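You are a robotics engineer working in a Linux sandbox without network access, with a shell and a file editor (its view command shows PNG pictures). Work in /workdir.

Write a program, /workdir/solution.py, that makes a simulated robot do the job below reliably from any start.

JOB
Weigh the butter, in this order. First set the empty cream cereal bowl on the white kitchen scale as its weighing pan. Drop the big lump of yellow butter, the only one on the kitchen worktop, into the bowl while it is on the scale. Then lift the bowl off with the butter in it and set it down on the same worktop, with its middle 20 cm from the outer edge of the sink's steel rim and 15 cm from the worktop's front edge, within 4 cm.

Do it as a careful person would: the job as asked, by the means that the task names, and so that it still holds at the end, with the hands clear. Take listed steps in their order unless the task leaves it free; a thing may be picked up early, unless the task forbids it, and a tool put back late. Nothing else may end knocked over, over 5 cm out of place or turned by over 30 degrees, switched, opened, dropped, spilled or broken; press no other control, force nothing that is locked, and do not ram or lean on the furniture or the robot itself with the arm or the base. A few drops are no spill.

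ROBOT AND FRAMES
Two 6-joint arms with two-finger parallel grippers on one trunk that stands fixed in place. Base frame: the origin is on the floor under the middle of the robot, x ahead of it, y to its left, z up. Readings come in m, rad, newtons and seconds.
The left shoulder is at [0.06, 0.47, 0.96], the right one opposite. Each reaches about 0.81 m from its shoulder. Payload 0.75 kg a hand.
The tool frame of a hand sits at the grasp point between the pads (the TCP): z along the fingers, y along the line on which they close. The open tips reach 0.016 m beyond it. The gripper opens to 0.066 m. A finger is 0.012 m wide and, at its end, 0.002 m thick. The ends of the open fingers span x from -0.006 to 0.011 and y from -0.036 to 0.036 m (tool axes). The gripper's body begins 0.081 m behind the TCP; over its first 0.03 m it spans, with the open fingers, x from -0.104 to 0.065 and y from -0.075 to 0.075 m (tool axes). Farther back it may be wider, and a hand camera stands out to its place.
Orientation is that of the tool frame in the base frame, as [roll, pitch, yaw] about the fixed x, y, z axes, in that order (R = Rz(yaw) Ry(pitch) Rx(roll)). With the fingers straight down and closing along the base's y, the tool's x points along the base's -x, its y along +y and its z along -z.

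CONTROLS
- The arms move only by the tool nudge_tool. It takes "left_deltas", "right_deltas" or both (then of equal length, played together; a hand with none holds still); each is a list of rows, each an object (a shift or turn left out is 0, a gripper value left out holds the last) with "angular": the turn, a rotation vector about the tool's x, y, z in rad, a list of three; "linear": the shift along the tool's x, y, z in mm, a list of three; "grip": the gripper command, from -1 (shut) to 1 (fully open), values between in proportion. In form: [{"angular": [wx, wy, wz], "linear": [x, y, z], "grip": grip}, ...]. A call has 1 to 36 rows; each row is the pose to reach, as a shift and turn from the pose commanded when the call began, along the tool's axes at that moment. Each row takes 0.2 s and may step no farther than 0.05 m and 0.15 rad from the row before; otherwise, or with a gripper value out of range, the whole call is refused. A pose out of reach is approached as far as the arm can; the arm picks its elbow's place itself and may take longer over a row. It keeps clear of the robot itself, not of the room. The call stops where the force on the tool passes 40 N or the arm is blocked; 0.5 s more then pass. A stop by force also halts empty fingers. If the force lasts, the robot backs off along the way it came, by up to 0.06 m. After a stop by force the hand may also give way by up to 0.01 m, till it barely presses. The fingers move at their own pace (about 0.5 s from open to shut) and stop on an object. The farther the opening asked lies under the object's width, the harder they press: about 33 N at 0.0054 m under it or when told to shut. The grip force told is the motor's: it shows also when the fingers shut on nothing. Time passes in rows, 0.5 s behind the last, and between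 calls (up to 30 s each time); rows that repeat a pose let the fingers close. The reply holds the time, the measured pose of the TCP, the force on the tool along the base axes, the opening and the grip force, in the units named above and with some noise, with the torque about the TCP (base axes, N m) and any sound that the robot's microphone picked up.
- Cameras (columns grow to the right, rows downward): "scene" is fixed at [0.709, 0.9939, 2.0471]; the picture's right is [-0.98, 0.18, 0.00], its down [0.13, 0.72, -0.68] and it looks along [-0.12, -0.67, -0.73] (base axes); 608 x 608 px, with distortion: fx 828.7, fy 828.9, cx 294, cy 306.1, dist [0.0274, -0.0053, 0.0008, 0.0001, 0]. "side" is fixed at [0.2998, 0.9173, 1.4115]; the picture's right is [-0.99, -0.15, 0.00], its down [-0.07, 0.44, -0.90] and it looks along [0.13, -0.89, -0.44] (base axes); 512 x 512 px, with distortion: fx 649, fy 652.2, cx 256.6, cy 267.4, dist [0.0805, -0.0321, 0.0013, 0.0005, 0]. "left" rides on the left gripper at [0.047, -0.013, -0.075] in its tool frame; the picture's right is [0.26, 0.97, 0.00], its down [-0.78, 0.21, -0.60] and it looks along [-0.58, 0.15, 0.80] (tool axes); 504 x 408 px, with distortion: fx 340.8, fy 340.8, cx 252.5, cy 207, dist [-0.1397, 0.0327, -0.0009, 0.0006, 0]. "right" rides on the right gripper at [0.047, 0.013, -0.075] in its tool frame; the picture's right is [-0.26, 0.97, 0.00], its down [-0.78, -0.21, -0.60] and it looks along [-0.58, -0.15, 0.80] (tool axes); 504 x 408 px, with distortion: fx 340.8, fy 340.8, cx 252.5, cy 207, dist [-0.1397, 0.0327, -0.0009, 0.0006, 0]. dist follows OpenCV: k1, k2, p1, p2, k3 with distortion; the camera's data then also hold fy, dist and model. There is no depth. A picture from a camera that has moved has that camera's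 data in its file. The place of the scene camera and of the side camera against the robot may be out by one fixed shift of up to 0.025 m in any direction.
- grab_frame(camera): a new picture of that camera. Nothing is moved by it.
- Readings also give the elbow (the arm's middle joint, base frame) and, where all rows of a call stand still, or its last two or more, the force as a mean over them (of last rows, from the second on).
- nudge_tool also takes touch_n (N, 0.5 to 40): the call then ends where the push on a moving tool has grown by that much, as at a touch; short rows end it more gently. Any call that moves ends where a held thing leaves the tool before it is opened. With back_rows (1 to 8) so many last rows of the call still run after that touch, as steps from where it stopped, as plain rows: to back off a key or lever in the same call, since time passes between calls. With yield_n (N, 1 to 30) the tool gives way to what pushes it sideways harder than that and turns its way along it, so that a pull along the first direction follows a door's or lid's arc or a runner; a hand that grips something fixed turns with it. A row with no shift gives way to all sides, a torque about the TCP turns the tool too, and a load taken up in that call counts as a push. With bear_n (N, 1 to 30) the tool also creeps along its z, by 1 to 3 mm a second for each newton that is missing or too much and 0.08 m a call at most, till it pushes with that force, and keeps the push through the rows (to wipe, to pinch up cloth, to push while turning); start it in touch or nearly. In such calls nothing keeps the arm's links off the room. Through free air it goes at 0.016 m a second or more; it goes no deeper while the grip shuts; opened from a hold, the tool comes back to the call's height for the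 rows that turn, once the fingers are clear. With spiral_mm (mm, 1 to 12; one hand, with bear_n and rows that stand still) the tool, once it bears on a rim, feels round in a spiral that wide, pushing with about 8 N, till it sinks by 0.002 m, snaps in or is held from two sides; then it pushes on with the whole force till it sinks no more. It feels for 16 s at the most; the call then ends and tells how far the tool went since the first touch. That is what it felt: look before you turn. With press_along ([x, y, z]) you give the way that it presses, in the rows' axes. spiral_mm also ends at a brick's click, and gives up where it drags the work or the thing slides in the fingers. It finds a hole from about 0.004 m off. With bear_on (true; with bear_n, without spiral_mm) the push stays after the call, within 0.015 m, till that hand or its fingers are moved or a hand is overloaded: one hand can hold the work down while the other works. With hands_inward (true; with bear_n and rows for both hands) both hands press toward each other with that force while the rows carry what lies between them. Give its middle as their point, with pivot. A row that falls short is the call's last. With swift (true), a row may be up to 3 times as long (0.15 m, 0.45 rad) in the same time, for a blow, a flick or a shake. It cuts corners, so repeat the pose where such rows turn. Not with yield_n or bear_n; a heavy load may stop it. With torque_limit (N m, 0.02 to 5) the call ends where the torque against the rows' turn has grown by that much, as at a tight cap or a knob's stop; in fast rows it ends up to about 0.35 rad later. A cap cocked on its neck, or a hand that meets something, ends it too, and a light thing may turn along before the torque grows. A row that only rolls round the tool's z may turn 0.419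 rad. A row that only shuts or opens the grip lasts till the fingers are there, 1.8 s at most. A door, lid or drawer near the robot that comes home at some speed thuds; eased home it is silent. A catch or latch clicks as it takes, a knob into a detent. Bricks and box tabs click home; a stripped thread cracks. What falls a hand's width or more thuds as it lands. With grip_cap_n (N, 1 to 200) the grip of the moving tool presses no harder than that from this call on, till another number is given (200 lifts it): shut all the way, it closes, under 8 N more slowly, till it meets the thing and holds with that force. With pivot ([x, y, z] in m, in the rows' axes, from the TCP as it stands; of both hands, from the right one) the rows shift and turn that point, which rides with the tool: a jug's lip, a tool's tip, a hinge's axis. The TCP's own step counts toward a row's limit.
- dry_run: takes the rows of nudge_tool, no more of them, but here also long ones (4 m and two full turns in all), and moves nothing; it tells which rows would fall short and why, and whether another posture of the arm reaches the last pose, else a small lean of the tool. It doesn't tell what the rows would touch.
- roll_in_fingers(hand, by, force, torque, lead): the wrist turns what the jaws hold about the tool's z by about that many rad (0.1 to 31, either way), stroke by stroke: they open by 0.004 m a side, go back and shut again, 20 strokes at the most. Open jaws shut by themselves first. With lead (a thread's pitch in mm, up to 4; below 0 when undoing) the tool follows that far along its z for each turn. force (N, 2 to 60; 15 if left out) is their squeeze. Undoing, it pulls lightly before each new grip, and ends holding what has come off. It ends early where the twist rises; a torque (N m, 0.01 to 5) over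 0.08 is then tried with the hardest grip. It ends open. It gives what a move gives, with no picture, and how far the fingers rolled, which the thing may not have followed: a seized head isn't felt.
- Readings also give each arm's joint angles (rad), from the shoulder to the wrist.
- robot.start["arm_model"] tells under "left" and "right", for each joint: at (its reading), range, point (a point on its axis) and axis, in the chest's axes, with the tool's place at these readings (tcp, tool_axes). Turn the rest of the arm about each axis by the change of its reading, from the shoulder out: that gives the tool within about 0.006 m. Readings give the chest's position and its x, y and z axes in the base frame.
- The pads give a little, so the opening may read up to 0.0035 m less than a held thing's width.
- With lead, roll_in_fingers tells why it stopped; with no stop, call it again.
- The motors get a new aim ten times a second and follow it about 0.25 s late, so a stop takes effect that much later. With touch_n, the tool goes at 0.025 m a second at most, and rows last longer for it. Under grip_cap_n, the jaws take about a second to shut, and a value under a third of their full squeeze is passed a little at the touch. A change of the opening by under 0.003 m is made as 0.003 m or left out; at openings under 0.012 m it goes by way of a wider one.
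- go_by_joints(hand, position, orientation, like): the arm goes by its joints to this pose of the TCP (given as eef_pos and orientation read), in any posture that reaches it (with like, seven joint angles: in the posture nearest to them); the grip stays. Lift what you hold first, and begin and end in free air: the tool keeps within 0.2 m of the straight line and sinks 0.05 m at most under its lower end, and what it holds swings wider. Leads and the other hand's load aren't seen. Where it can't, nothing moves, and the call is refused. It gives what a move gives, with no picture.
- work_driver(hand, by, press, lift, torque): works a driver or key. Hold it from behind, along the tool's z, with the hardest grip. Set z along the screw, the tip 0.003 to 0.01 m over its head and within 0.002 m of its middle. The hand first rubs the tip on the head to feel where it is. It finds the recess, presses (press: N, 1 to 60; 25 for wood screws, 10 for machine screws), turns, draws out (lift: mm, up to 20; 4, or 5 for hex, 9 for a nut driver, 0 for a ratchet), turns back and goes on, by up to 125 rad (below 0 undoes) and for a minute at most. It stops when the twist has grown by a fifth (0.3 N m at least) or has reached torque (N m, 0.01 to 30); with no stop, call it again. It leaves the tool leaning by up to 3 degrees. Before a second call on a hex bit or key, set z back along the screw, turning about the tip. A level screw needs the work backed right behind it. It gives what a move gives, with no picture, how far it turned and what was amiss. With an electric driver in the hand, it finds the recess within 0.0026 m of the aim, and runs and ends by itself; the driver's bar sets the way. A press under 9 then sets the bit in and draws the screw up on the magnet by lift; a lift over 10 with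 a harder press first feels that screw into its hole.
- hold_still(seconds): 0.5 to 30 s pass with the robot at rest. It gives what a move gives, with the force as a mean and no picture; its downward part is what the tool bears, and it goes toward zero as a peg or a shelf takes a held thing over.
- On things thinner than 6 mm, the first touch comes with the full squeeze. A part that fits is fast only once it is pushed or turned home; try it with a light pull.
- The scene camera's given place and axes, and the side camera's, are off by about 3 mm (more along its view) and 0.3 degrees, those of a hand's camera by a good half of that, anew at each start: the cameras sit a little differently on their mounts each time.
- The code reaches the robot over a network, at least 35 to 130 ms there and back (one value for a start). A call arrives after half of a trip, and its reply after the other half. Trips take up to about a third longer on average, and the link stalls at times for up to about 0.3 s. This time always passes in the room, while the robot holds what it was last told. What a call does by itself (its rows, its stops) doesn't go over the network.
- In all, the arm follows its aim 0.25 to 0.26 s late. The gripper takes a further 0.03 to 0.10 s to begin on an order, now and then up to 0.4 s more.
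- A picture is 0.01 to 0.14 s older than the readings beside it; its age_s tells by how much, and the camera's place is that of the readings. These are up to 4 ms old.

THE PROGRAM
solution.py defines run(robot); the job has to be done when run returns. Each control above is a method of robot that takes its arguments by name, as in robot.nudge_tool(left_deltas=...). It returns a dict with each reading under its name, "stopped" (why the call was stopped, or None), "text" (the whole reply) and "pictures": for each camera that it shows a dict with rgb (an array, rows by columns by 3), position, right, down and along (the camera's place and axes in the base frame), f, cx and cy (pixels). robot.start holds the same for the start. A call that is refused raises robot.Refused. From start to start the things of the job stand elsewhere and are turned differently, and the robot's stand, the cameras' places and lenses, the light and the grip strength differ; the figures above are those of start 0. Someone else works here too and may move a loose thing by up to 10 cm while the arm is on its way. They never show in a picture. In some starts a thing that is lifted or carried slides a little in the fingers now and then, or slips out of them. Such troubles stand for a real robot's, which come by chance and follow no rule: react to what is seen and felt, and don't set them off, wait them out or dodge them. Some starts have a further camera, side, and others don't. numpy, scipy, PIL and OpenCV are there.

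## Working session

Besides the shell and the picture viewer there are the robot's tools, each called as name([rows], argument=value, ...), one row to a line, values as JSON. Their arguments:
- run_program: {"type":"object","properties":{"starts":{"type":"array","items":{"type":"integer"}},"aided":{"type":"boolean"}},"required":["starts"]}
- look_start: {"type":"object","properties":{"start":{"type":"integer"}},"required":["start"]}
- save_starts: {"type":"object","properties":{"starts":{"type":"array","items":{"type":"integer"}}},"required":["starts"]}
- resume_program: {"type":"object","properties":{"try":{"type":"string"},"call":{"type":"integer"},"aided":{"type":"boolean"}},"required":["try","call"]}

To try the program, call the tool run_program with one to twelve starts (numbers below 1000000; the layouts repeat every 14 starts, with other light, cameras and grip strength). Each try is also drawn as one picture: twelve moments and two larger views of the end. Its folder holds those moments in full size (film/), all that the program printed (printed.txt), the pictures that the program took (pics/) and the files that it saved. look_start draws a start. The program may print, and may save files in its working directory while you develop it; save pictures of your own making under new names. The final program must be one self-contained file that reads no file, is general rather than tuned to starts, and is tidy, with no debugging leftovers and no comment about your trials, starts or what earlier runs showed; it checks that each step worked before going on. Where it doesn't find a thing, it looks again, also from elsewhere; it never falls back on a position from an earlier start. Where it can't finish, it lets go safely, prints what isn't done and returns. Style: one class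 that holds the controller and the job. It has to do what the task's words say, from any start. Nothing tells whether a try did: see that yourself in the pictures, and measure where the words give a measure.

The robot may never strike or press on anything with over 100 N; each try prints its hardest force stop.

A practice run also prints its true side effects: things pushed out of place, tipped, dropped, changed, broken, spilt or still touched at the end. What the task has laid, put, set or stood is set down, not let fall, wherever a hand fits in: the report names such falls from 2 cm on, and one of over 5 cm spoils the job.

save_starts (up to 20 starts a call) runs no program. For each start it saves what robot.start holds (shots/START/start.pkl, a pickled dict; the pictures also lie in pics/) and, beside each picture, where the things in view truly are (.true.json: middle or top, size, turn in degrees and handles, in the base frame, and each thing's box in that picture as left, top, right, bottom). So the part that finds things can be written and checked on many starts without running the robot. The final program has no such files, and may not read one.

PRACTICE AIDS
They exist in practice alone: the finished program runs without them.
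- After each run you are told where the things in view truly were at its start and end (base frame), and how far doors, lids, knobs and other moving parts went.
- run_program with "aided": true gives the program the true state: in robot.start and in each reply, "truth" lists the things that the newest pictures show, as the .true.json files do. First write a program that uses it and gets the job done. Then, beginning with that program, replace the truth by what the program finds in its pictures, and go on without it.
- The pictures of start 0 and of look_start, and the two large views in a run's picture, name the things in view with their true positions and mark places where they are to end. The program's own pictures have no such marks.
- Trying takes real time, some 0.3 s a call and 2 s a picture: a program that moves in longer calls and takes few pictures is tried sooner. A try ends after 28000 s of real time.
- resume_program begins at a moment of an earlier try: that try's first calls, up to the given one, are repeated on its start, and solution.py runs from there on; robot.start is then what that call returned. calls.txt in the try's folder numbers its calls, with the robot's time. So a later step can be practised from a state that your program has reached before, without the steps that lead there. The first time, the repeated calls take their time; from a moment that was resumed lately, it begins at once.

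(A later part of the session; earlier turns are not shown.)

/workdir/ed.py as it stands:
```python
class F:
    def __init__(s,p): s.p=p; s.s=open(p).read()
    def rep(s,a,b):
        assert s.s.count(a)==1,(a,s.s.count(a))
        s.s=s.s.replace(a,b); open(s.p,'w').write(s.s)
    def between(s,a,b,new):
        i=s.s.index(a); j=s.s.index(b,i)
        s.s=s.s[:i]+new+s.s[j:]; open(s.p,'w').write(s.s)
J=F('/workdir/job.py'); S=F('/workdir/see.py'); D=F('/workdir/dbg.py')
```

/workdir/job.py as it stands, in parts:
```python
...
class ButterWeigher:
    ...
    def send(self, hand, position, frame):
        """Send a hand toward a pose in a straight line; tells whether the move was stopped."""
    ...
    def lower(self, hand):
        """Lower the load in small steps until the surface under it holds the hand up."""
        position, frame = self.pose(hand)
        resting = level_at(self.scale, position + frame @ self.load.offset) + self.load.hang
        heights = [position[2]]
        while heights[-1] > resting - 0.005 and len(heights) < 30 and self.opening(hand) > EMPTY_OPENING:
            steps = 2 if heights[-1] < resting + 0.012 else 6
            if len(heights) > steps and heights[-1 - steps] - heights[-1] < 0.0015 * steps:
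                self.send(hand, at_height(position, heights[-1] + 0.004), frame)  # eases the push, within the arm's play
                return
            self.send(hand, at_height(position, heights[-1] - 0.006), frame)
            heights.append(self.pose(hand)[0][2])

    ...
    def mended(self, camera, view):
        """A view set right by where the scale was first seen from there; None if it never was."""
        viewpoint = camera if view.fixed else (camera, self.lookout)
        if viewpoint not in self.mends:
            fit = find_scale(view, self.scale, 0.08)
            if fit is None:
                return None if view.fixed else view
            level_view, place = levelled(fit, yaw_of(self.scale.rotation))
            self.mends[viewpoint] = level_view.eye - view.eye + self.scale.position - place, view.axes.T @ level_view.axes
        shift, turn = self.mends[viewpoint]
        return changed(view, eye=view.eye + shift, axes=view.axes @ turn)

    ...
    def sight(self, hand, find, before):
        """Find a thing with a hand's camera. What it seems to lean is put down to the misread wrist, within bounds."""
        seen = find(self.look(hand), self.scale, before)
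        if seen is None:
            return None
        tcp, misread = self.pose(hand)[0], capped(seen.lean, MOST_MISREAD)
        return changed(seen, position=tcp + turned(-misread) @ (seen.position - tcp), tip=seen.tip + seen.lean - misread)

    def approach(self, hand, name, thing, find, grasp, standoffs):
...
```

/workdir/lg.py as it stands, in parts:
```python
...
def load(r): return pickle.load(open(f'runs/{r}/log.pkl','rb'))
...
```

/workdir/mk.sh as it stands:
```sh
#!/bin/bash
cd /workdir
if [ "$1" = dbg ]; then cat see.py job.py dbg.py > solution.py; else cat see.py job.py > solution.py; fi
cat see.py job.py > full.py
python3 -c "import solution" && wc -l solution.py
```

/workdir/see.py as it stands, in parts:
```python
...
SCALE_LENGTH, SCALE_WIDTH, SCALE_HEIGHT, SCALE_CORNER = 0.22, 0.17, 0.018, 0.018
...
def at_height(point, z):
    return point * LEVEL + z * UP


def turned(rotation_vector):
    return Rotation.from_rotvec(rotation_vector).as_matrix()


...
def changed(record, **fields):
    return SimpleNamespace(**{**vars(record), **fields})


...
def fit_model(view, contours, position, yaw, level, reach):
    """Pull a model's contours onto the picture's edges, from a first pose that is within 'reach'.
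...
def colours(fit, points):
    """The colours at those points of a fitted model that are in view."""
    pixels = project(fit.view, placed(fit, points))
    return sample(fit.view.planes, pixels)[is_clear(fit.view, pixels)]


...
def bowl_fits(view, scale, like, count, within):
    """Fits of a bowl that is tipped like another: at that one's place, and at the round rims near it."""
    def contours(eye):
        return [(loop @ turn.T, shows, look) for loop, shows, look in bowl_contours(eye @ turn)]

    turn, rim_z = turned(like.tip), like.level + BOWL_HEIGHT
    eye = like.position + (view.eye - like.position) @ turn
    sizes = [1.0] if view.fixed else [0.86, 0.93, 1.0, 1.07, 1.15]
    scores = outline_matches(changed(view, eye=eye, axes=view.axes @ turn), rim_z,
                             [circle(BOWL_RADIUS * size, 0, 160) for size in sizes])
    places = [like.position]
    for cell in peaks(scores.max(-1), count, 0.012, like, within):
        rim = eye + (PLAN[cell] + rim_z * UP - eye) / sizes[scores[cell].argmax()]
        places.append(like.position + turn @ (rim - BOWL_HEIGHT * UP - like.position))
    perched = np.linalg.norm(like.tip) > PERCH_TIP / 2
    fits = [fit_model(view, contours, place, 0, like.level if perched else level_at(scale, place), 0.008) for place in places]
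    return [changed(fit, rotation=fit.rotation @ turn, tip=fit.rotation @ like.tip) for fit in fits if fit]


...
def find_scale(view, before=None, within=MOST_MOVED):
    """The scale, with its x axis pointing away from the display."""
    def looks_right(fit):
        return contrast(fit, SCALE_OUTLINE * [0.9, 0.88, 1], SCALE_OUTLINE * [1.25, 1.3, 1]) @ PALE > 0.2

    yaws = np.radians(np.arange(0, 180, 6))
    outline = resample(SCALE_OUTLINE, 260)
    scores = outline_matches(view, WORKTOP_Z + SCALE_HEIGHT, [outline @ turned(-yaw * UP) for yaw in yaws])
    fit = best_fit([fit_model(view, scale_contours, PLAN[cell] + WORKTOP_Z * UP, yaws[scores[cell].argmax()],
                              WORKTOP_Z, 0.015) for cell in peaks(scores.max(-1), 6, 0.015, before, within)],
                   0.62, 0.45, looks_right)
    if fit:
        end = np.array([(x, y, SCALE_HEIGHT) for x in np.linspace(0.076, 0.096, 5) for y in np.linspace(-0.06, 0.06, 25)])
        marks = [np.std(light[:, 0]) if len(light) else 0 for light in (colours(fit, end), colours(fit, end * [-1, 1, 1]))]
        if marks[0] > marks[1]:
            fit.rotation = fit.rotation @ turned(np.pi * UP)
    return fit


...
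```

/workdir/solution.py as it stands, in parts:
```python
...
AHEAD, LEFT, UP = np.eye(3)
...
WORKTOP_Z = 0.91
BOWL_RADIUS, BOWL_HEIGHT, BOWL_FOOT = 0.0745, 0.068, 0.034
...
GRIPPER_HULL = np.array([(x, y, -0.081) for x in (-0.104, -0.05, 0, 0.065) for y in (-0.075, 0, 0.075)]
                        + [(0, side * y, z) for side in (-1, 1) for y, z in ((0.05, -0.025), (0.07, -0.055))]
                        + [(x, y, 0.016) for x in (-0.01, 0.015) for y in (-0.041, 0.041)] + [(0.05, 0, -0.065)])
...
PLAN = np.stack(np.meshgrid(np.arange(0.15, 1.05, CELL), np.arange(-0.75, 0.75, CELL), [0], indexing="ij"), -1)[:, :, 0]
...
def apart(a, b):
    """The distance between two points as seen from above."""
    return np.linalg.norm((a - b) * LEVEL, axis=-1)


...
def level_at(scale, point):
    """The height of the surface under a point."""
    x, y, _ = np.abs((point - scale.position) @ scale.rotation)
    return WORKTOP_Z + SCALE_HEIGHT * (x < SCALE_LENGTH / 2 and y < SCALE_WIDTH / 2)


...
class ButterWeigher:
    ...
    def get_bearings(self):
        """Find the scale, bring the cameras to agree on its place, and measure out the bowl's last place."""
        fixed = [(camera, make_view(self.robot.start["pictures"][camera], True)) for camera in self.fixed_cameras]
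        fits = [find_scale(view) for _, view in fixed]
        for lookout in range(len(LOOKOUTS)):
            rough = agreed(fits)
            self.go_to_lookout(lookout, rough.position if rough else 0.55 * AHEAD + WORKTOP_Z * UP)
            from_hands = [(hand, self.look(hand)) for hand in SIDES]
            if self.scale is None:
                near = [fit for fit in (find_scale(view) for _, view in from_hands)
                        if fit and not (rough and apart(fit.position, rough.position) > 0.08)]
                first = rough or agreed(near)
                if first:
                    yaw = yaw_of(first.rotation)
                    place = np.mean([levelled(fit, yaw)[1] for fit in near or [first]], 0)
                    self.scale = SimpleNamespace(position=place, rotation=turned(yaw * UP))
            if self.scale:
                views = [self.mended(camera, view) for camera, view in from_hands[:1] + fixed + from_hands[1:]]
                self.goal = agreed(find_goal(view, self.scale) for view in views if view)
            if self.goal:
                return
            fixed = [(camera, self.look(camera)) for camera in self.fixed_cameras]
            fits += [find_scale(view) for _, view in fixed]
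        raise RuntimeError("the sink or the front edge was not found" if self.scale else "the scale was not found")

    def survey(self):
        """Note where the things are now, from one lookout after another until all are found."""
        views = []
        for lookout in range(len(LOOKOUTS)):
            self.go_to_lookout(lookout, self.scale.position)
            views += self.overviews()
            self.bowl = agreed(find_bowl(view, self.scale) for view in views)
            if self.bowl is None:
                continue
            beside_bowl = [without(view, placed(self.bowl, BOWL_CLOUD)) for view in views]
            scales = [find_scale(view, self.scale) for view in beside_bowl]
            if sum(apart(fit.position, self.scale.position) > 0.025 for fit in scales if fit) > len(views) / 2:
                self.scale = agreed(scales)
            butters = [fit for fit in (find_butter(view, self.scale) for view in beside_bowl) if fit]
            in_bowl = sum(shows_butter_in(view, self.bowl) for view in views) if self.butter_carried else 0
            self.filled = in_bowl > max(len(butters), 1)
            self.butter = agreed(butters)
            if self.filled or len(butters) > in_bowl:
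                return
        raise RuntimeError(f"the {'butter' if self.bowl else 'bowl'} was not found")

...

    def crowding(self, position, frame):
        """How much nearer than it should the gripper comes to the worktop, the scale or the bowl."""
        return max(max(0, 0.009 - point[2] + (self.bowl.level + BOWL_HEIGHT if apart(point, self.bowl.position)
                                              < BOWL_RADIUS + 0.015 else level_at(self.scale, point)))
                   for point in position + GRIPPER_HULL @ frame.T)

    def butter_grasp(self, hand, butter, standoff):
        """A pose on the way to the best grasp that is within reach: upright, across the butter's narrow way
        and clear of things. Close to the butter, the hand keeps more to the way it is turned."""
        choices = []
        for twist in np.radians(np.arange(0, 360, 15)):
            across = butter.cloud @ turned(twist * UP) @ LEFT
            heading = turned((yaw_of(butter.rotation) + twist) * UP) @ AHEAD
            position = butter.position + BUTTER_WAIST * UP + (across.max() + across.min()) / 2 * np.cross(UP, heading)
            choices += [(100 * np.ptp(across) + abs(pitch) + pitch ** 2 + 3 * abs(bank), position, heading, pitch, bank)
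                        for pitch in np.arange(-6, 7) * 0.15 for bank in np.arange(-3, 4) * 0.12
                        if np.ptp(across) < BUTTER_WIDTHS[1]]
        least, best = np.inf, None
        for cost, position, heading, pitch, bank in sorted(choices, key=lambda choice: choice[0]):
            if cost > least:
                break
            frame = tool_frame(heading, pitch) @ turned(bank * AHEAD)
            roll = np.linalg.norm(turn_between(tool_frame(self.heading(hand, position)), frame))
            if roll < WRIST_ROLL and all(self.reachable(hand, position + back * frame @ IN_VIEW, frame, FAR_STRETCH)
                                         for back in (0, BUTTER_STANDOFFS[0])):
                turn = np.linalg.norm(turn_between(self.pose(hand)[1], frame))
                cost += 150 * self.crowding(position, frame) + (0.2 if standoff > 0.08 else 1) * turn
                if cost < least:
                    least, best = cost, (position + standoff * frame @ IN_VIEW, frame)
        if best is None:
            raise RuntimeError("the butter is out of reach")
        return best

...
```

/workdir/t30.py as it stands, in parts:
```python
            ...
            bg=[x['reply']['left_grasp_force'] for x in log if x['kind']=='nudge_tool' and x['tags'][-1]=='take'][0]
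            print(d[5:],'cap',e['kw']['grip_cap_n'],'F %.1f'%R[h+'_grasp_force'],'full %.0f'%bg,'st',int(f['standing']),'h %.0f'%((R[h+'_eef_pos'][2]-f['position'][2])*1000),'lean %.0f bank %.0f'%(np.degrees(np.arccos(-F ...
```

```bash
cd /workdir && sed -i "s/int(f\['standing'\])/int(f.get('standing',9))/" t30.py && python3 t30.py 019_,020_; python3 - <<'E'
import lg
log=lg.load('020_start108')['log']
for n in (112,113,179,180,232): print(log[n]['reply']['text'][:600].replace('\n',' | '),'\n')
E
```

```text
019_start68 cap 7 F 6.1 full 33 st 9 h 22 lean 1 bank 0 op 34.3 -> 34.3 0.0
019_start68 cap 7 F 6.3 full 33 st 9 h 21 lean 0 bank 0 op 45.6 -> 45.6 45.6
019_start69 cap 7 F 6.5 full 33 st 9 h 22 lean 1 bank 0 op 34.3 -> 34.3 0.0
019_start69 cap 7 F 4.6 full 33 st 9 h 27 lean 43 bank -1 op 53.5 -> 53.5 53.5
019_start72 cap 7 F 4.9 full 28 st 9 h 27 lean 44 bank -0 op 34.2 -> 34.2 0.3
019_start72 cap 7 F 5.7 full 28 st 9 h 26 lean 17 bank -0 op 34.2 -> 34.2 34.2
019_start77 cap 7 F 5.2 full 33 st 9 h 24 lean 1 bank 0 op 33.9 -> 33.9 0.3
019_start77 cap 7 F 5.2 full 33 st 9 h 23 lean 7 bank 1 op 54.4 -> 54.4 54.4
019_start79 cap 7 F 7.0 full 33 st 9 h 22 lean 1 bank 1 op 33.9 -> 33.9 0.0
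019_start89 cap 7 F 7.4 full 34 st 9 h 23 lean 1 bank -0 op 33.9 -> 33.9 0.0
019_start89 cap 7 F 4.3 full 34 st 9 h 27 lean 27 bank -20 op 45.1 -> 44.8 44.4
020_start100 cap 7 F 5.8 full 33 st 1 h 23 lean 34 bank -0 op 34.8 -> 34.8 34.5
020_start101 cap 7 F 4.3 full 33 st 1 h 21 lean 8 bank -0 op 34.7 -> 34.7 34.7
020_start102 cap 7 F 6.5 full 33 st 1 h 21 lean 1 bank 0 op 34.0 -> 34.0 33.3
020_start103 cap 7 F 6.2 full 22 st 1 h 24 lean 1 bank 1 op 34.3 -> 34.3 34.3
020_start104 cap 7 F 4.7 full 33 st 1 h 22 lean 0 bank -0 op 34.9 -> 34.0 34.0
020_start105 cap 7 F 6.7 full 33 st 1 h 21 lean 1 bank 1 op 34.0 -> 34.0 33.3
020_start106 cap 7 F 4.6 full 33 st 1 h 21 lean 0 bank -0 op 34.8 -> 34.8 34.8
020_start107 cap 7 F 5.8 full 33 st 1 h 22 lean 1 bank 0 op 34.2 -> 34.4 34.4
020_start108 cap 7 F 6.0 full 29 st 1 h 24 lean 1 bank -0 op 34.3 -> 26.9 26.9
020_start108 cap 7 F 6.5 full 29 st 1 h 23 lean 8 bank -0 op 34.3 -> 18.7 18.7
020_start108 cap 7 F 4.6 full 29 st 0 h 25 lean 25 bank 0 op 54.2 -> 54.2 32.9
020_start108 cap 7 F 4.9 full 29 st 0 h 24 lean 9 bank 0 op 55.0 -> 55.0 55.0
020_start109 cap 7 F 6.2 full 21 st 1 h 20 lean 1 bank 0 op 33.9 -> 33.6 33.6
020_start112 cap 7 F 5.8 full 28 st 1 h 23 lean 0 bank 0 op 33.8 -> 33.8 33.6
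020_start113 cap 7 F 6.0 full 22 st 1 h 25 lean 0 bank 0 op 34.3 -> 34.3 34.3
time: 101.6 | left_eef_pos: [0.4006, 0.2902, 1.1851] | left_orientation: [3.095, -0.01, 1.578] | left_wrist_force: [-3.0, 1.9, -7.8] | left_mean force: [-4.8, 2.57, -10.12] | left_ft_torque: [-0.17, -0.31, -0.02] | left_opening: 0.066 | left_grasp_force: 0.0 | left_joint angles: [0.503, 0.182, 0.0, 0.902, -0.037, 2.021, -1.079] | left_elbow: [0.1592, 0.416, 1.244] | right_eef_pos: [0.5247, -0.3143, 0.9318] | right_orientation: [-3.14, -0.01, -2.888] | right_wrist_force: [-10.2, -3.8, -0.4] | right_mean force: [-8.46, -3.16, -0.51] | right_ft_torque: [0.13, -0.25, 0.02] | right_opening: 0.0343 | right_grasp_force: 6.0 | right_j 

time: 104.2 | left_eef_pos: [0.4004, 0.2903, 1.1858] | left_orientation: [3.093, -0.009, 1.578] | left_wrist_force: [-5.7, 2.6, -7.1] | left_ft_torque: [-0.03, -0.26, 0.11] | left_opening: 0.066 | left_grasp_force: 0.1 | left_joint angles: [0.503, 0.182, 0.0, 0.901, -0.037, 2.021, -1.079] | left_elbow: [0.1592, 0.416, 1.244] | right_eef_pos: [0.5228, -0.3148, 0.9601] | right_orientation: [-3.138, -0.024, -2.889] | right_wrist_force: [-8.6, -4.1, 0.2] | right_ft_torque: [0.11, -0.31, 0.0] | right_opening: 0.0269 | right_grasp_force: 4.2 | right_joint angles: [0.325, 0.496, 0.0, 1.196, -0.002, 1.475, 0.07] | right_elbow: [0.24 

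time: 161.7 | left_eef_pos: [0.4011, 0.2908, 1.1863] | left_orientation: [3.093, -0.007, 1.58] | left_wrist_force: [-0.8, 0.5, -0.3] | left_mean force: [-0.15, 0.27, -0.19] | left_ft_torque: [0.05, -0.01, 0.0] | left_opening: 0.066 | left_grasp_force: 0.1 | left_joint angles: [0.499, 0.183, 0.0, 0.897, -0.035, 2.023, -1.079] | left_elbow: [0.1592, 0.416, 1.244] | right_eef_pos: [0.6023, -0.2963, 0.929] | right_orientation: [-3.138, 0.14, -2.986] | right_wrist_force: [11.6, 4.7, 0.3] | right_mean force: [18.93, 6.79, -0.09] | right_ft_torque: [-0.09, 0.01, 0.01] | right_opening: 0.0343 | right_grasp_force: 6.5 | right_joint ang 

time: 163.9 | left_eef_pos: [0.4011, 0.2907, 1.1862] | left_orientation: [3.093, -0.007, 1.58] | left_wrist_force: [0.3, 0.1, -0.1] | left_ft_torque: [0.05, -0.01, 0.01] | left_opening: 0.066 | left_grasp_force: 0.1 | left_joint angles: [0.499, 0.183, 0.0, 0.897, -0.035, 2.023, -1.079] | left_elbow: [0.1592, 0.416, 1.244] | right_eef_pos: [0.6017, -0.297, 0.9633] | right_orientation: [-3.135, 0.134, -2.984] | right_wrist_force: [8.8, 2.0, 3.5] | right_ft_torque: [-0.09, 0.26, 0.02] | right_opening: 0.0187 | right_grasp_force: 0.1 | right_joint angles: [0.319, 0.721, 0.0, 0.799, -0.03, 1.491, 0.162] | right_elbow: [0.29, -0.3 

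time: 210.2 | left_eef_pos: [0.4012, 0.2907, 1.1861] | left_orientation: [3.093, -0.007, 1.58] | left_wrist_force: [-0.1, -0.3, -0.2] | left_ft_torque: [-0.04, -0.03, 0.02] | left_opening: 0.066 | left_grasp_force: 0.0 | left_joint angles: [0.499, 0.183, 0.0, 0.897, -0.035, 2.023, -1.079] | left_elbow: [0.1592, 0.416, 1.244] | right_eef_pos: [0.5652, -0.2653, 0.9675] | right_orientation: [3.122, 0.222, -2.545] | right_wrist_force: [-4.4, -1.4, -1.7] | right_ft_torque: [-0.03, -0.3, 0.0] | right_opening: 0.0329 | right_grasp_force: 0.0 | right_joint angles: [0.36, 0.536, 0.0, 1.119, 0.073, 1.278, -0.255] | right_elbow: [0.250 
```

```bash
cd /workdir && python3 - <<'E'
from ed import *
J.rep("rough.position if rough else 0.55 * AHEAD + WORKTOP_Z * UP)","rough.position if rough else PLAN.mean((0, 1)) + WORKTOP_Z * UP)")
J.rep('''        """Note where the things are now, from one lookout after another until all are found."""''','''        """Note where the things are now, from one lookout after another until all are found.

        The views vote on whether the butter is in the bowl or beside it.
        """''')
J.between("    def crowding(","    def butter_grasp",'''    def crowding(self, position, frame):
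        """How much nearer than it should the gripper comes to the worktop, the scale or the bowl."""
        points = position + GRIPPER_HULL @ frame.T
        over_bowl = apart(points, self.bowl.position) < BOWL_RADIUS + 0.015
        tops = np.where(over_bowl, self.bowl.level + BOWL_HEIGHT, [level_at(self.scale, point) for point in points])
        return max(0, (tops + 0.009 - points[:, 2]).max())

''')
E
./mk.sh; python3 -m pyflakes solution.py 2>&1 | head; awk 'length>120{print FILENAME": "FNR": "length}' solution.py; python3 - <<'E'
import re,ast
s=open('/workdir/solution.py').read(); t=ast.parse(s)
names=[n.name for n in ast.walk(t) if isinstance(n,ast.FunctionDef)]+[x.id for n in t.body if isinstance(n,ast.Assign) for tg in n.targets for x in ast.walk(tg) if isinstance(x,ast.Name)]
print([n for n in names if len(re.findall(r'\b'+n+r'\b',s))<2])
E
python3 t27.py | grep -v "lean  0 bank   0.*old lean  0"
```

```text
975 solution.py
python3.13: No module named pyflakes
solution.py: 419: 126
solution.py: 451: 122
solution.py: 452: 123
solution.py: 693: 121
solution.py: 744: 122
solution.py: 808: 121
['__init__']
011_start3 right [445,-71,910] -74.0 | lean  9 bank   0 closeyaw  106 | old lean 17 bank  -0 closeyaw  106 0.02s
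012_start58 right [558,-68,910] 174.0 | lean 34 bank   0 closeyaw  159 | old lean 43 bank   0 closeyaw  174 0.13s
012_start59 right [445,-71,910] -74.0 | lean  9 bank   0 closeyaw  106 | old lean 17 bank  -0 closeyaw  106 0.02s
012_start67 right [333,-39,910] 160.0 | lean  0 bank   0 closeyaw  160 | old lean  9 bank  -0 closeyaw  160 0.02s
015_start89 right [676,-183,910] 101.0 | lean 39 bank  17 closeyaw   79 | old lean 47 bank -15 closeyaw -114 0.10s
```

```bash
cd /workdir && python3 - <<'E'
from ed import *
S.rep('''    fits = [fit_model(view, contours, place, 0, like.level if perched else level_at(scale, place), 0.008) for place in places]
''','''    fits = [fit_model(view, contours, place, 0, like.level if perched else level_at(scale, place), 0.008)
            for place in places]
''')
S.rep('''        end = np.array([(x, y, SCALE_HEIGHT) for x in np.linspace(0.076, 0.096, 5) for y in np.linspace(-0.06, 0.06, 25)])
        marks = [np.std(light[:, 0]) if len(light) else 0 for light in (colours(fit, end), colours(fit, end * [-1, 1, 1]))]
''','''        end = np.array([(x, y, SCALE_HEIGHT) for x in np.linspace(0.076, 0.096, 5)
                        for y in np.linspace(-0.06, 0.06, 25)])
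        ends = colours(fit, end), colours(fit, end * [-1, 1, 1])
        marks = [np.std(light[:, 0]) if len(light) else 0 for light in ends]
''')
J.rep('''                self.send(hand, at_height(position, heights[-1] + 0.004), frame)  # eases the push, within the arm's play
''','''                self.send(hand, at_height(position, heights[-1] + 0.004), frame)  # eases the push
''')
J.rep('''            self.mends[viewpoint] = level_view.eye - view.eye + self.scale.position - place, view.axes.T @ level_view.axes
''','''            shift = level_view.eye - view.eye + self.scale.position - place
            self.mends[viewpoint] = shift, view.axes.T @ level_view.axes
''')
J.rep('''        return changed(seen, position=tcp + turned(-misread) @ (seen.position - tcp), tip=seen.tip + seen.lean - misread)
''','''        position = tcp + turned(-misread) @ (seen.position - tcp)
        return changed(seen, position=position, tip=seen.tip + seen.lean - misread)
''')
E
./mk.sh; awk 'length>120{print FILENAME": "FNR": "length}' solution.py; grep -c "truth\|pickle\|open(" solution.py; cp solution.py sol_v4.py; cp see.py see_v4.py; cp job.py job_v4.py
```

```text
980 solution.py
0
```

run_program(starts=[200,201,202,203,204,205,206,207,208,209,210,211])

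```text
start 200: the program ran to its end; ended at 174 s after 133 calls; force stops 0; side effects: none; picture: runs/021_start200/film.png
truly, at the start (base frame, m): cereal bowl middle [0.539, 0.278, 0.944], turned 26.0 degrees; kitchen scale pan top [0.518, 0.03, 0.928], turned -90.0 degrees; butter piece middle [0.339, -0.127, 0.939], turned 145.0 degrees; right kitchen unit worktop top [0.588, -0.197, 0.91], turned -90.0 degrees; tea towel middle [0.45, -0.332, 0.913], its own corners [[0.617, -0.446, 0.911], [0.615, -0.441, 0.913], [0.608, -0.442, 0.914], [0.604, -0.442, 0.916]], 26% lying open; cake tin middle [0.5, -0.63, 0.947], turned 90.0 degrees; kitchen scale tare button middle [0.414, -0.025, 0.929], slid to -0.0 (shut 0.0, open 0.002); oven mode dial middle [0.265, 0.205, 0.806], turned to 0.0 degrees (shut 0.0, open 270.0); kitchen scale middle [0.5, 0.03, 0.919], turned -90.0 degrees
truly, at the end (base frame, m): cereal bowl middle [0.433, 0.234, 0.944], turned 21.0 degrees; kitchen scale pan top [0.518, 0.03, 0.928], turned -90.0 degrees; butter piece middle [0.438, 0.242, 0.947], turned 149.0 degrees; right kitchen unit worktop top [0.588, -0.197, 0.91], turned -90.0 degrees; tea towel middle [0.45, -0.332, 0.913], its own corners [[0.617, -0.446, 0.911], [0.615, -0.441, 0.913], [0.608, -0.442, 0.914], [0.604, -0.442, 0.916]], 26% lying open; cake tin middle [0.5, -0.63, 0.947], turned 90.0 degrees; sieve middle [0.72, -0.33, 0.956], turned 90.0 degrees; tap spout middle [0.75, 0.7, 1.182], turned to 0.0 degrees (shut 0.0, open 60.0); kitchen scale tare button middle [0.414, -0.025, 0.929], slid to -0.0 (shut 0.0, open 0.002)
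truly, parts that move: kitchen scale tare button slides from 0 (shut) to 2 (open) mm: -0 at the start, -0 to -0 on the way, -0 at the end; oven mode dial turns from 0 (shut) to 270 (open) degrees: 0 at the start, 0 to 0 on the way, 0 at the end; tap spout turns from 0 (shut) to 60 (open) degrees: 0 at the start, 0 to 0 on the way, 0 at the end; oven temperature dial turns from 0 (shut) to 260 (open) degrees: 0 at the start, 0 to 0 on the way, 0 at the end; oven door turns from 0 (shut) to 88 (open) degrees: -0 at the start, -0 to -0 on the way, -0 at the end
Done: the bowl with the butter stands 0.4 cm from its place.

start 201: the program ran to its end; ended at 175 s after 133 calls; force stops 0; side effects: none; picture: runs/021_start201/film.png
truly, at the start (base frame, m): cereal bowl middle [0.598, 0.248, 0.944], turned -33.0 degrees; kitchen scale pan top [0.618, -0.02, 0.928], turned -90.0 degrees; butter piece middle [0.451, -0.18, 0.939], turned -102.0 degrees; right kitchen unit worktop top [0.688, -0.247, 0.91], turned -90.0 degrees; tea towel middle [0.55, -0.382, 0.913], its own corners [[0.717, -0.496, 0.911], [0.715, -0.491, 0.913], [0.708, -0.492, 0.914], [0.704, -0.492, 0.916]], 26% lying open; cake tin middle [0.6, -0.68, 0.947], turned 90.0 degrees
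truly, at the end (base frame, m): cereal bowl middle [0.522, 0.183, 0.944], turned -36.0 degrees; kitchen scale pan top [0.618, -0.02, 0.928], turned -90.0 degrees; butter piece middle [0.515, 0.184, 0.931], turned -62.0 degrees; right kitchen unit worktop top [0.688, -0.247, 0.91], turned -90.0 degrees; tea towel middle [0.55, -0.382, 0.913], its own corners [[0.717, -0.496, 0.911], [0.715, -0.491, 0.913], [0.708, -0.492, 0.914], [0.704, -0.492, 0.916]], 26% lying open; cake tin middle [0.6, -0.68, 0.947], turned 90.0 degrees; sieve middle [0.82, -0.38, 0.956], turned 90.0 degrees; tap spout middle [0.85, 0.65, 1.182], turned to 0.0 degrees (shut 0.0, open 60.0); kitchen scale tare button middle [0.514, -0.075, 0.929], slid to -0.0 (shut 0.0, open 0.002)
truly, parts that move: kitchen scale tare button slides from 0 (shut) to 2 (open) mm: -0 at the start, -0 to -0 on the way, -0 at the end; oven mode dial turns from 0 (shut) to 270 (open) degrees: 0 at the start, 0 to 0 on the way, 0 at the end; tap spout turns from 0 (shut) to 60 (open) degrees: 0 at the start, 0 to 0 on the way, 0 at the end; oven temperature dial turns from 0 (shut) to 260 (open) degrees: 0 at the start, 0 to 0 on the way, 0 at the end; oven door turns from 0 (shut) to 88 (open) degrees: -0 at the start, -0 to -0 on the way, -0 at the end
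Done: the bowl with the butter stands 0.3 cm from its place.

start 202: the program ran to its end; ended at 182 s after 136 calls; force stops 0; side effects: none; picture: runs/021_start202/film.png
truly, at the start (base frame, m): cereal bowl middle [0.537, 0.16, 0.944], turned 95.0 degrees; kitchen scale pan top [0.568, -0.02, 0.928], turned -90.0 degrees; butter piece middle [0.376, -0.153, 0.939], turned 55.0 degrees; right kitchen unit worktop top [0.638, -0.247, 0.91], turned -90.0 degrees; tea towel middle [0.5, -0.382, 0.913], its own corners [[0.667, -0.496, 0.911], [0.665, -0.491, 0.913], [0.658, -0.492, 0.914], [0.654, -0.492, 0.916]], 26% lying open; cake tin middle [0.55, -0.68, 0.947], turned 90.0 degrees
truly, at the end (base frame, m): cereal bowl middle [0.483, 0.182, 0.944], turned 85.0 degrees; kitchen scale pan top [0.568, -0.02, 0.928], turned -90.0 degrees; butter piece middle [0.493, 0.183, 0.947], turned -4.0 degrees; right kitchen unit worktop top [0.638, -0.247, 0.91], turned -90.0 degrees; tea towel middle [0.5, -0.382, 0.913], its own corners [[0.667, -0.496, 0.911], [0.665, -0.491, 0.913], [0.658, -0.492, 0.914], [0.654, -0.492, 0.916]], 26% lying open; cake tin middle [0.55, -0.68, 0.947], turned 90.0 degrees; sieve middle [0.77, -0.38, 0.956], turned 90.0 degrees; tap spout middle [0.8, 0.65, 1.182], turned to 0.0 degrees (shut 0.0, open 60.0); kitchen scale tare button middle [0.464, -0.075, 0.929], slid to -0.0 (shut 0.0, open 0.002)
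truly, parts that move: kitchen scale tare button slides from 0 (shut) to 2 (open) mm: -0 at the start, -0 to -0 on the way, -0 at the end; oven temperature dial turns from 0 (shut) to 260 (open) degrees: 0 at the start, 0 to 0 on the way, 0 at the end; tap spout turns from 0 (shut) to 60 (open) degrees: 0 at the start, 0 to 0 on the way, 0 at the end; oven door turns from 0 (shut) to 88 (open) degrees: -0 at the start, -0 to -0 on the way, -0 at the end
Done: the bowl with the butter stands 0.6 cm from its place.

start 203: the program ran to its end; ended at 182 s after 137 calls; force stops 0; side effects: none; picture: runs/021_start203/film.png
truly, at the start (base frame, m): cereal bowl middle [0.538, 0.226, 0.944], turned -178.0 degrees; kitchen scale pan top [0.518, -0.07, 0.928], turned -90.0 degrees; butter piece middle [0.293, -0.222, 0.939], turned 179.0 degrees; right kitchen unit worktop top [0.588, -0.297, 0.91], turned -90.0 degrees; kitchen scale tare button middle [0.414, -0.125, 0.929], slid to -0.0 (shut 0.0, open 0.002); kitchen scale middle [0.5, -0.07, 0.919], turned -90.0 degrees; oven temperature dial middle [0.265, -0.235, 0.806], turned to 0.0 degrees (shut 0.0, open 260.0)
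truly, at the end (base frame, m): cereal bowl middle [0.431, 0.137, 0.944], turned 173.0 degrees; kitchen scale pan top [0.518, -0.07, 0.928], turned -90.0 degrees; butter piece middle [0.439, 0.138, 0.947], turned 147.0 degrees; right kitchen unit worktop top [0.588, -0.297, 0.91], turned -90.0 degrees; tea towel middle [0.45, -0.432, 0.913], its own corners [[0.617, -0.546, 0.911], [0.615, -0.541, 0.913], [0.608, -0.542, 0.914], [0.604, -0.542, 0.916]], 26% lying open; cake tin middle [0.5, -0.73, 0.947], turned 90.0 degrees; sieve middle [0.72, -0.43, 0.956], turned 90.0 degrees; kitchen scale tare button middle [0.414, -0.125, 0.929], slid to -0.0 (shut 0.0, open 0.002)
truly, parts that move: kitchen scale tare button slides from 0 (shut) to 2 (open) mm: -0 at the start, -0 to -0 on the way, -0 at the end; oven temperature dial turns from 0 (shut) to 260 (open) degrees: 0 at the start, 0 to 0 on the way, 0 at the end; tap spout turns from 0 (shut) to 60 (open) degrees: 0 at the start, 0 to 0 on the way, 0 at the end; oven mode dial turns from 0 (shut) to 270 (open) degrees: 0 at the start, 0 to 0 on the way, 0 at the end; oven door turns from 0 (shut) to 88 (open) degrees: -0 at the start, -0 to -0 on the way, -0 at the end
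Done: the bowl with the butter stands 0.5 cm from its place.

start 204: the program ran to its end; ended at 185 s after 138 calls; force stops 0; side effects: none; picture: runs/021_start204/film.png
truly, at the start (base frame, m): cereal bowl middle [0.567, 0.136, 0.944], turned 85.0 degrees; kitchen scale pan top [0.518, -0.07, 0.928], turned -90.0 degrees; butter piece middle [0.361, -0.231, 0.939], turned 105.0 degrees; right kitchen unit worktop top [0.588, -0.297, 0.91], turned -90.0 degrees; kitchen scale tare button middle [0.414, -0.125, 0.929], slid to -0.0 (shut 0.0, open 0.002); kitchen scale middle [0.5, -0.07, 0.919], turned -90.0 degrees; oven temperature dial middle [0.265, -0.235, 0.806], turned to 0.0 degrees (shut 0.0, open 260.0); oven mode dial middle [0.265, 0.105, 0.806], turned to 0.0 degrees (shut 0.0, open 270.0)
truly, at the end (base frame, m): cereal bowl middle [0.433, 0.126, 0.944], turned 70.0 degrees; kitchen scale pan top [0.518, -0.07, 0.928], turned -90.0 degrees; butter piece middle [0.442, 0.127, 0.947], turned 144.0 degrees; right kitchen unit worktop top [0.588, -0.297, 0.91], turned -90.0 degrees; tea towel middle [0.45, -0.432, 0.913], its own corners [[0.617, -0.546, 0.911], [0.615, -0.541, 0.913], [0.608, -0.542, 0.914], [0.604, -0.542, 0.916]], 26% lying open; cake tin middle [0.5, -0.73, 0.947], turned 90.0 degrees; sieve middle [0.72, -0.43, 0.956], turned 90.0 degrees; kitchen scale tare button middle [0.414, -0.125, 0.929], slid to -0.0 (shut 0.0, open 0.002); tap spout middle [0.75, 0.6, 1.182], turned to 0.0 degrees (shut 0.0, open 60.0)
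truly, parts that move: kitchen scale tare button slides from 0 (shut) to 2 (open) mm: -0 at the start, -0 to -0 on the way, -0 at the end; oven temperature dial turns from 0 (shut) to 260 (open) degrees: 0 at the start, 0 to 0 on the way, 0 at the end; oven mode dial turns from 0 (shut) to 270 (open) degrees: 0 at the start, 0 to 0 on the way, 0 at the end; tap spout turns from 0 (shut) to 60 (open) degrees: 0 at the start, 0 to 0 on the way, 0 at the end
Done: the bowl with the butter stands 0.4 cm from its place.

start 205: the program ran to its end; ended at 195 s after 144 calls; force stops 0; side effects: none; picture: runs/021_start205/film.png
truly, at the start (base frame, m): cereal bowl middle [0.706, 0.324, 0.944], turned -89.0 degrees; kitchen scale pan top [0.568, 0.03, 0.928], turned -90.0 degrees; butter piece middle [0.42, -0.182, 0.939], turned -3.0 degrees; right kitchen unit worktop top [0.638, -0.197, 0.91], turned -90.0 degrees; tea towel middle [0.5, -0.332, 0.913], its own corners [[0.667, -0.446, 0.911], [0.665, -0.441, 0.913], [0.658, -0.442, 0.914], [0.654, -0.442, 0.916]], 26% lying open; cake tin middle [0.55, -0.63, 0.947], turned 90.0 degrees
truly, at the end (base frame, m): cereal bowl middle [0.478, 0.236, 0.944], turned -98.0 degrees; kitchen scale pan top [0.568, 0.03, 0.928], turned -90.0 degrees; butter piece middle [0.463, 0.206, 0.951], turned -35.0 degrees; right kitchen unit worktop top [0.638, -0.197, 0.91], turned -90.0 degrees; tea towel middle [0.5, -0.332, 0.913], its own corners [[0.667, -0.446, 0.911], [0.665, -0.441, 0.913], [0.658, -0.442, 0.914], [0.654, -0.442, 0.916]], 26% lying open; cake tin middle [0.55, -0.63, 0.947], turned 90.0 degrees; sieve middle [0.77, -0.33, 0.956], turned 90.0 degrees; tap spout middle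 [0.8, 0.7, 1.182], turned to 0.0 degrees (shut 0.0, open 60.0); kitchen scale tare button middle [0.464, -0.025, 0.929], slid to -0.0 (shut 0.0, open 0.002); oven mode dial middle [0.315, 0.205, 0.806], turned to 0.0 degrees (shut 0.0, open 270.0)
truly, parts that move: kitchen scale tare button slides from 0 (shut) to 2 (open) mm: -0 at the start, -0 to -0 on the way, -0 at the end; oven mode dial turns from 0 (shut) to 270 (open) degrees: 0 at the start, 0 to 0 on the way, 0 at the end; tap lever turns from 0 (shut) to 40 (open) degrees: -0 at the start, -0 to -0 on the way, -0 at the end; tap spout turns from 0 (shut) to 60 (open) degrees: 0 at the start, 0 to 0 on the way, 0 at the end; oven temperature dial turns from 0 (shut) to 260 (open) degrees: 0 at the start, 0 to 0 on the way, 0 at the end
Done: the bowl with the butter stands 0.5 cm from its place.

start 206: the program ran to its end; ended at 175 s after 133 calls; force stops 0; side effects: none; picture: runs/021_start206/film.png
truly, at the start (base frame, m): cereal bowl middle [0.638, 0.139, 0.944], turned -96.0 degrees; kitchen scale pan top [0.518, -0.12, 0.928], turned -90.0 degrees; butter piece middle [0.528, -0.314, 0.939], turned -71.0 degrees; right kitchen unit worktop top [0.588, -0.347, 0.91], turned -90.0 degrees; kitchen scale tare button middle [0.414, -0.175, 0.929], slid to -0.0 (shut 0.0, open 0.002); kitchen scale middle [0.5, -0.12, 0.919], turned -90.0 degrees; oven temperature dial middle [0.265, -0.285, 0.806], turned to 0.0 degrees (shut 0.0, open 260.0); bar of soap middle [0.46, 0.96, 0.925], turned 100.0 degrees
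truly, at the end (base frame, m): cereal bowl middle [0.426, 0.077, 0.944], turned -116.0 degrees; kitchen scale pan top [0.518, -0.12, 0.928], turned -90.0 degrees; butter piece middle [0.421, 0.078, 0.947], turned -43.0 degrees; right kitchen unit worktop top [0.588, -0.347, 0.91], turned -90.0 degrees; tea towel middle [0.45, -0.482, 0.913], its own corners [[0.617, -0.596, 0.911], [0.615, -0.591, 0.913], [0.609, -0.592, 0.914], [0.604, -0.592, 0.916]], 26% lying open; cake tin middle [0.5, -0.78, 0.947], turned 90.0 degrees; sieve middle [0.72, -0.48, 0.956], turned 90.0 degrees; kitchen scale tare button middle [0.414, -0.175, 0.929], slid to -0.0 (shut 0.0, open 0.002); tap spout middle [0.75, 0.55, 1.182], turned to 0.0 degrees (shut 0.0, open 60.0)
truly, parts that move: kitchen scale tare button slides from 0 (shut) to 2 (open) mm: -0 at the start, -0 to -0 on the way, -0 at the end; oven temperature dial turns from 0 (shut) to 260 (open) degrees: 0 at the start, 0 to 0 on the way, 0 at the end; tap spout turns from 0 (shut) to 60 (open) degrees: 0 at the start, 0 to 0 on the way, 0 at the end
Done: the bowl with the butter stands 0.2 cm from its place.

start 207: the program ran to its end; ended at 185 s after 136 calls; force stops 0; side effects: none; picture: runs/021_start207/film.png
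truly, at the start (base frame, m): cereal bowl middle [0.712, 0.254, 0.944], turned -83.0 degrees; kitchen scale pan top [0.518, 0.08, 0.928], turned -90.0 degrees; butter piece middle [0.333, -0.039, 0.939], turned 160.0 degrees; right kitchen unit worktop top [0.588, -0.147, 0.91], turned -90.0 degrees; cake tin middle [0.5, -0.58, 0.947], turned 90.0 degrees; kitchen scale tare button middle [0.414, 0.025, 0.929], slid to -0.0 (shut 0.0, open 0.002); tea towel middle [0.45, -0.282, 0.913], its own corners [[0.617, -0.396, 0.911], [0.615, -0.391, 0.913], [0.608, -0.392, 0.914], [0.604, -0.392, 0.916]], 26% lying open; kitchen scale middle [0.5, 0.08, 0.919], turned -90.0 degrees; oven mode dial middle [0.265, 0.255, 0.806], turned to 0.0 degrees (shut 0.0, open 270.0)
truly, at the end (base frame, m): cereal bowl middle [0.43, 0.277, 0.944], turned -90.0 degrees; kitchen scale pan top [0.518, 0.08, 0.928], turned -90.0 degrees; butter piece middle [0.441, 0.255, 0.948], turned 150.0 degrees; right kitchen unit worktop top [0.588, -0.147, 0.91], turned -90.0 degrees; tea towel middle [0.45, -0.282, 0.913], its own corners [[0.617, -0.396, 0.911], [0.615, -0.391, 0.913], [0.608, -0.392, 0.914], [0.604, -0.392, 0.916]], 26% lying open; cake tin middle [0.5, -0.58, 0.947], turned 90.0 degrees; sieve middle [0.72, -0.28, 0.956], turned 90.0 degrees; tap spout middle [0.75, 0.75, 1.182], turned to 0.0 degrees (shut 0.0, open 60.0); kitchen scale tare button middle [0.414, 0.025, 0.929], slid to -0.0 (shut 0.0, open 0.002); oven mode dial middle [0.265, 0.255, 0.806], turned to 0.0 degrees (shut 0.0, open 270.0)
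truly, parts that move: kitchen scale tare button slides from 0 (shut) to 2 (open) mm: -0 at the start, -0 to -0 on the way, -0 at the end; oven mode dial turns from 0 (shut) to 270 (open) degrees: 0 at the start, 0 to 0 on the way, 0 at the end; tap spout turns from 0 (shut) to 60 (open) degrees: 0 at the start, 0 to 0 on the way, 0 at the end; tap lever turns from 0 (shut) to 40 (open) degrees: -0 at the start, -0 to -0 on the way, -0 at the end; oven temperature dial turns from 0 (shut) to 260 (open) degrees: 0 at the start, 0 to 0 on the way, 0 at the end; oven door turns from 0 (shut) to 88 (open) degrees: -0 at the start, -0 to -0 on the way, -0 at the end
Done: the bowl with the butter stands 0.4 cm from its place.

start 208: the program ran to its end; ended at 175 s after 133 calls; force stops 0; side effects: none; picture: runs/021_start208/film.png
truly, at the start (base frame, m): cereal bowl middle [0.54, 0.223, 0.944], turned 177.0 degrees; kitchen scale pan top [0.518, -0.02, 0.928], turned -90.0 degrees; butter piece middle [0.374, -0.208, 0.939], turned -71.0 degrees; right kitchen unit worktop top [0.588, -0.247, 0.91], turned -90.0 degrees; tea towel middle [0.45, -0.382, 0.913], its own corners [[0.617, -0.496, 0.911], [0.615, -0.491, 0.913], [0.608, -0.492, 0.914], [0.604, -0.492, 0.916]], 26% lying open; oven mode dial middle [0.265, 0.155, 0.806], turned to 0.0 degrees (shut 0.0, open 270.0); cake tin middle [0.5, -0.68, 0.947], turned 90.0 degrees; kitchen scale tare button middle [0.414, -0.075, 0.929], slid to -0.0 (shut 0.0, open 0.002); kitchen scale middle [0.5, -0.02, 0.919], turned -90.0 degrees
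truly, at the end (base frame, m): cereal bowl middle [0.43, 0.182, 0.944], turned 175.0 degrees; kitchen scale pan top [0.518, -0.02, 0.928], turned -90.0 degrees; butter piece middle [0.432, 0.19, 0.947], turned -23.0 degrees; right kitchen unit worktop top [0.588, -0.247, 0.91], turned -90.0 degrees; tea towel middle [0.45, -0.382, 0.913], its own corners [[0.617, -0.496, 0.911], [0.615, -0.491, 0.913], [0.608, -0.492, 0.914], [0.604, -0.492, 0.916]], 26% lying open; cake tin middle [0.5, -0.68, 0.947], turned 90.0 degrees; sieve middle [0.72, -0.38, 0.956], turned 90.0 degrees; kitchen scale tare button middle [0.414, -0.075, 0.929], slid to -0.0 (shut 0.0, open 0.002); oven mode dial middle [0.265, 0.155, 0.806], turned to 0.0 degrees (shut 0.0, open 270.0)
truly, parts that move: oven mode dial turns from 0 (shut) to 270 (open) degrees: 0 at the start, 0 to 0 on the way, 0 at the end; kitchen scale tare button slides from 0 (shut) to 2 (open) mm: -0 at the start, -0 to -0 on the way, -0 at the end; oven temperature dial turns from 0 (shut) to 260 (open) degrees: 0 at the start, 0 to 0 on the way, 0 at the end
Done: the bowl with the butter stands 0.5 cm from its place.

start 209: the program ran to its end; ended at 184 s after 133 calls; force stops 0; side effects: none; picture: runs/021_start209/film.png
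truly, at the start (base frame, m): cereal bowl middle [0.508, 0.228, 0.944], turned -146.0 degrees; kitchen scale pan top [0.518, -0.02, 0.928], turned -90.0 degrees; butter piece middle [0.334, -0.174, 0.939], turned -11.0 degrees; right kitchen unit worktop top [0.588, -0.247, 0.91], turned -90.0 degrees; tea towel middle [0.45, -0.382, 0.913], its own corners [[0.617, -0.496, 0.911], [0.615, -0.491, 0.913], [0.608, -0.492, 0.914], [0.604, -0.492, 0.916]], 26% lying open; kitchen scale tare button middle [0.414, -0.075, 0.929], slid to -0.0 (shut 0.0, open 0.002); oven mode dial middle [0.265, 0.155, 0.806], turned to 0.0 degrees (shut 0.0, open 270.0); kitchen scale middle [0.5, -0.02, 0.919], turned -90.0 degrees; cake tin middle [0.5, -0.68, 0.947], turned 90.0 degrees
truly, at the end (base frame, m): cereal bowl middle [0.422, 0.182, 0.944], turned -154.0 degrees; kitchen scale pan top [0.518, -0.02, 0.928], turned -90.0 degrees; butter piece middle [0.43, 0.182, 0.947], turned -40.0 degrees; right kitchen unit worktop top [0.588, -0.247, 0.91], turned -90.0 degrees; tea towel middle [0.45, -0.382, 0.913], its own corners [[0.617, -0.496, 0.911], [0.615, -0.491, 0.913], [0.608, -0.492, 0.914], [0.604, -0.492, 0.916]], 26% lying open; cake tin middle [0.5, -0.68, 0.947], turned 90.0 degrees; sieve middle [0.72, -0.38, 0.956], turned 90.0 degrees; tap spout middle [0.75, 0.65, 1.182], turned to 0.0 degrees (shut 0.0, open 60.0); kitchen scale tare button middle [0.414, -0.075, 0.929], slid to -0.0 (shut 0.0, open 0.002); oven mode dial middle [0.265, 0.155, 0.806], turned to 0.0 degrees (shut 0.0, open 270.0)
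truly, parts that move: kitchen scale tare button slides from 0 (shut) to 2 (open) mm: -0 at the start, -0 to -0 on the way, -0 at the end; oven mode dial turns from 0 (shut) to 270 (open) degrees: 0 at the start, 0 to 0 on the way, 0 at the end; tap spout turns from 0 (shut) to 60 (open) degrees: 0 at the start, 0 to 0 on the way, 0 at the end; oven temperature dial turns from 0 (shut) to 260 (open) degrees: 0 at the start, 0 to 0 on the way, 0 at the end; oven door turns from 0 (shut) to 88 (open) degrees: -0 at the start, -0 to -0 on the way, -0 at the end
Done: the bowl with the butter stands 0.3 cm from its place.

start 210: the program ran to its end; ended at 203 s after 142 calls; force stops 0; side effects: none; picture: runs/021_start210/film.png
truly, at the start (base frame, m): cereal bowl middle [0.539, 0.235, 0.944], turned 163.0 degrees; kitchen scale pan top [0.568, 0.03, 0.928], turned -90.0 degrees; butter piece middle [0.365, -0.099, 0.939], turned -145.0 degrees; right kitchen unit worktop top [0.638, -0.197, 0.91], turned -90.0 degrees; tea towel middle [0.5, -0.332, 0.913], its own corners [[0.667, -0.446, 0.911], [0.665, -0.441, 0.913], [0.658, -0.442, 0.914], [0.654, -0.442, 0.916]], 26% lying open; oven mode dial middle [0.315, 0.205, 0.806], turned to 0.0 degrees (shut 0.0, open 270.0); kitchen scale tare button middle [0.464, -0.025, 0.929], slid to -0.0 (shut 0.0, open 0.002); cake tin middle [0.55, -0.63, 0.947], turned 90.0 degrees; kitchen scale middle [0.55, 0.03, 0.919], turned -90.0 degrees
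truly, at the end (base frame, m): cereal bowl middle [0.476, 0.229, 0.944], turned 159.0 degrees; kitchen scale pan top [0.568, 0.03, 0.928], turned -90.0 degrees; butter piece middle [0.462, 0.208, 0.95], turned 143.0 degrees; right kitchen unit worktop top [0.638, -0.197, 0.91], turned -90.0 degrees; tea towel middle [0.5, -0.332, 0.913], its own corners [[0.667, -0.446, 0.911], [0.665, -0.441, 0.913], [0.658, -0.442, 0.914], [0.654, -0.442, 0.916]], 26% lying open; cake tin middle [0.55, -0.63, 0.947], turned 90.0 degrees; sieve middle [0.77, -0.33, 0.956], turned 90.0 degrees; kitchen scale tare button middle [0.464, -0.025, 0.929], slid to -0.0 (shut 0.0, open 0.002); oven mode dial middle [0.315, 0.205, 0.806], turned to 0.0 degrees (shut 0.0, open 270.0)
truly, parts that move: oven mode dial turns from 0 (shut) to 270 (open) degrees: 0 at the start, 0 to 0 on the way, 0 at the end; kitchen scale tare button slides from 0 (shut) to 2 (open) mm: -0 at the start, -0 to -0 on the way, -0 at the end; oven temperature dial turns from 0 (shut) to 260 (open) degrees: 0 at the start, 0 to 0 on the way, 0 at the end; oven door turns from 0 (shut) to 88 (open) degrees: -0 at the start, -0 to -0 on the way, -0 at the end
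Done: the bowl with the butter stands 0.4 cm from its place.

start 211: the program ran to its end; ended at 179 s after 136 calls; force stops 0; side effects: none; picture: runs/021_start211/film.png
truly, at the start (base frame, m): cereal bowl middle [0.585, 0.192, 0.944], turned 26.0 degrees; kitchen scale pan top [0.518, -0.02, 0.928], turned -90.0 degrees; butter piece middle [0.327, -0.227, 0.939], turned 11.0 degrees; right kitchen unit worktop top [0.588, -0.247, 0.91], turned -90.0 degrees; kitchen scale tare button middle [0.414, -0.075, 0.929], slid to -0.0 (shut 0.0, open 0.002); kitchen scale middle [0.5, -0.02, 0.919], turned -90.0 degrees; oven mode dial middle [0.265, 0.155, 0.806], turned to 0.0 degrees (shut 0.0, open 270.0); oven temperature dial middle [0.265, -0.185, 0.806], turned to 0.0 degrees (shut 0.0, open 260.0); tea towel middle [0.45, -0.382, 0.913], its own corners [[0.617, -0.496, 0.911], [0.615, -0.491, 0.913], [0.608, -0.492, 0.914], [0.604, -0.492, 0.916]], 26% lying open
truly, at the end (base frame, m): cereal bowl middle [0.43, 0.181, 0.944], turned 12.0 degrees; kitchen scale pan top [0.518, -0.02, 0.928], turned -90.0 degrees; butter piece middle [0.429, 0.186, 0.947], turned -35.0 degrees; right kitchen unit worktop top [0.588, -0.247, 0.91], turned -90.0 degrees; tea towel middle [0.45, -0.382, 0.913], its own corners [[0.617, -0.496, 0.911], [0.615, -0.491, 0.913], [0.608, -0.492, 0.914], [0.604, -0.492, 0.916]], 26% lying open; cake tin middle [0.5, -0.68, 0.947], turned 90.0 degrees; sieve middle [0.72, -0.38, 0.956], turned 90.0 degrees; kitchen scale tare button middle [0.414, -0.075, 0.929], slid to -0.0 (shut 0.0, open 0.002)
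truly, parts that move: kitchen scale tare button slides from 0 (shut) to 2 (open) mm: -0 at the start, -0 to -0 on the way, -0 at the end; oven mode dial turns from 0 (shut) to 270 (open) degrees: 0 at the start, 0 to 0 on the way, 0 at the end; oven temperature dial turns from 0 (shut) to 260 (open) degrees: 0 at the start, 0 to 0 on the way, 0 at the end
Done: the bowl with the butter stands 0.3 cm from its place.
```

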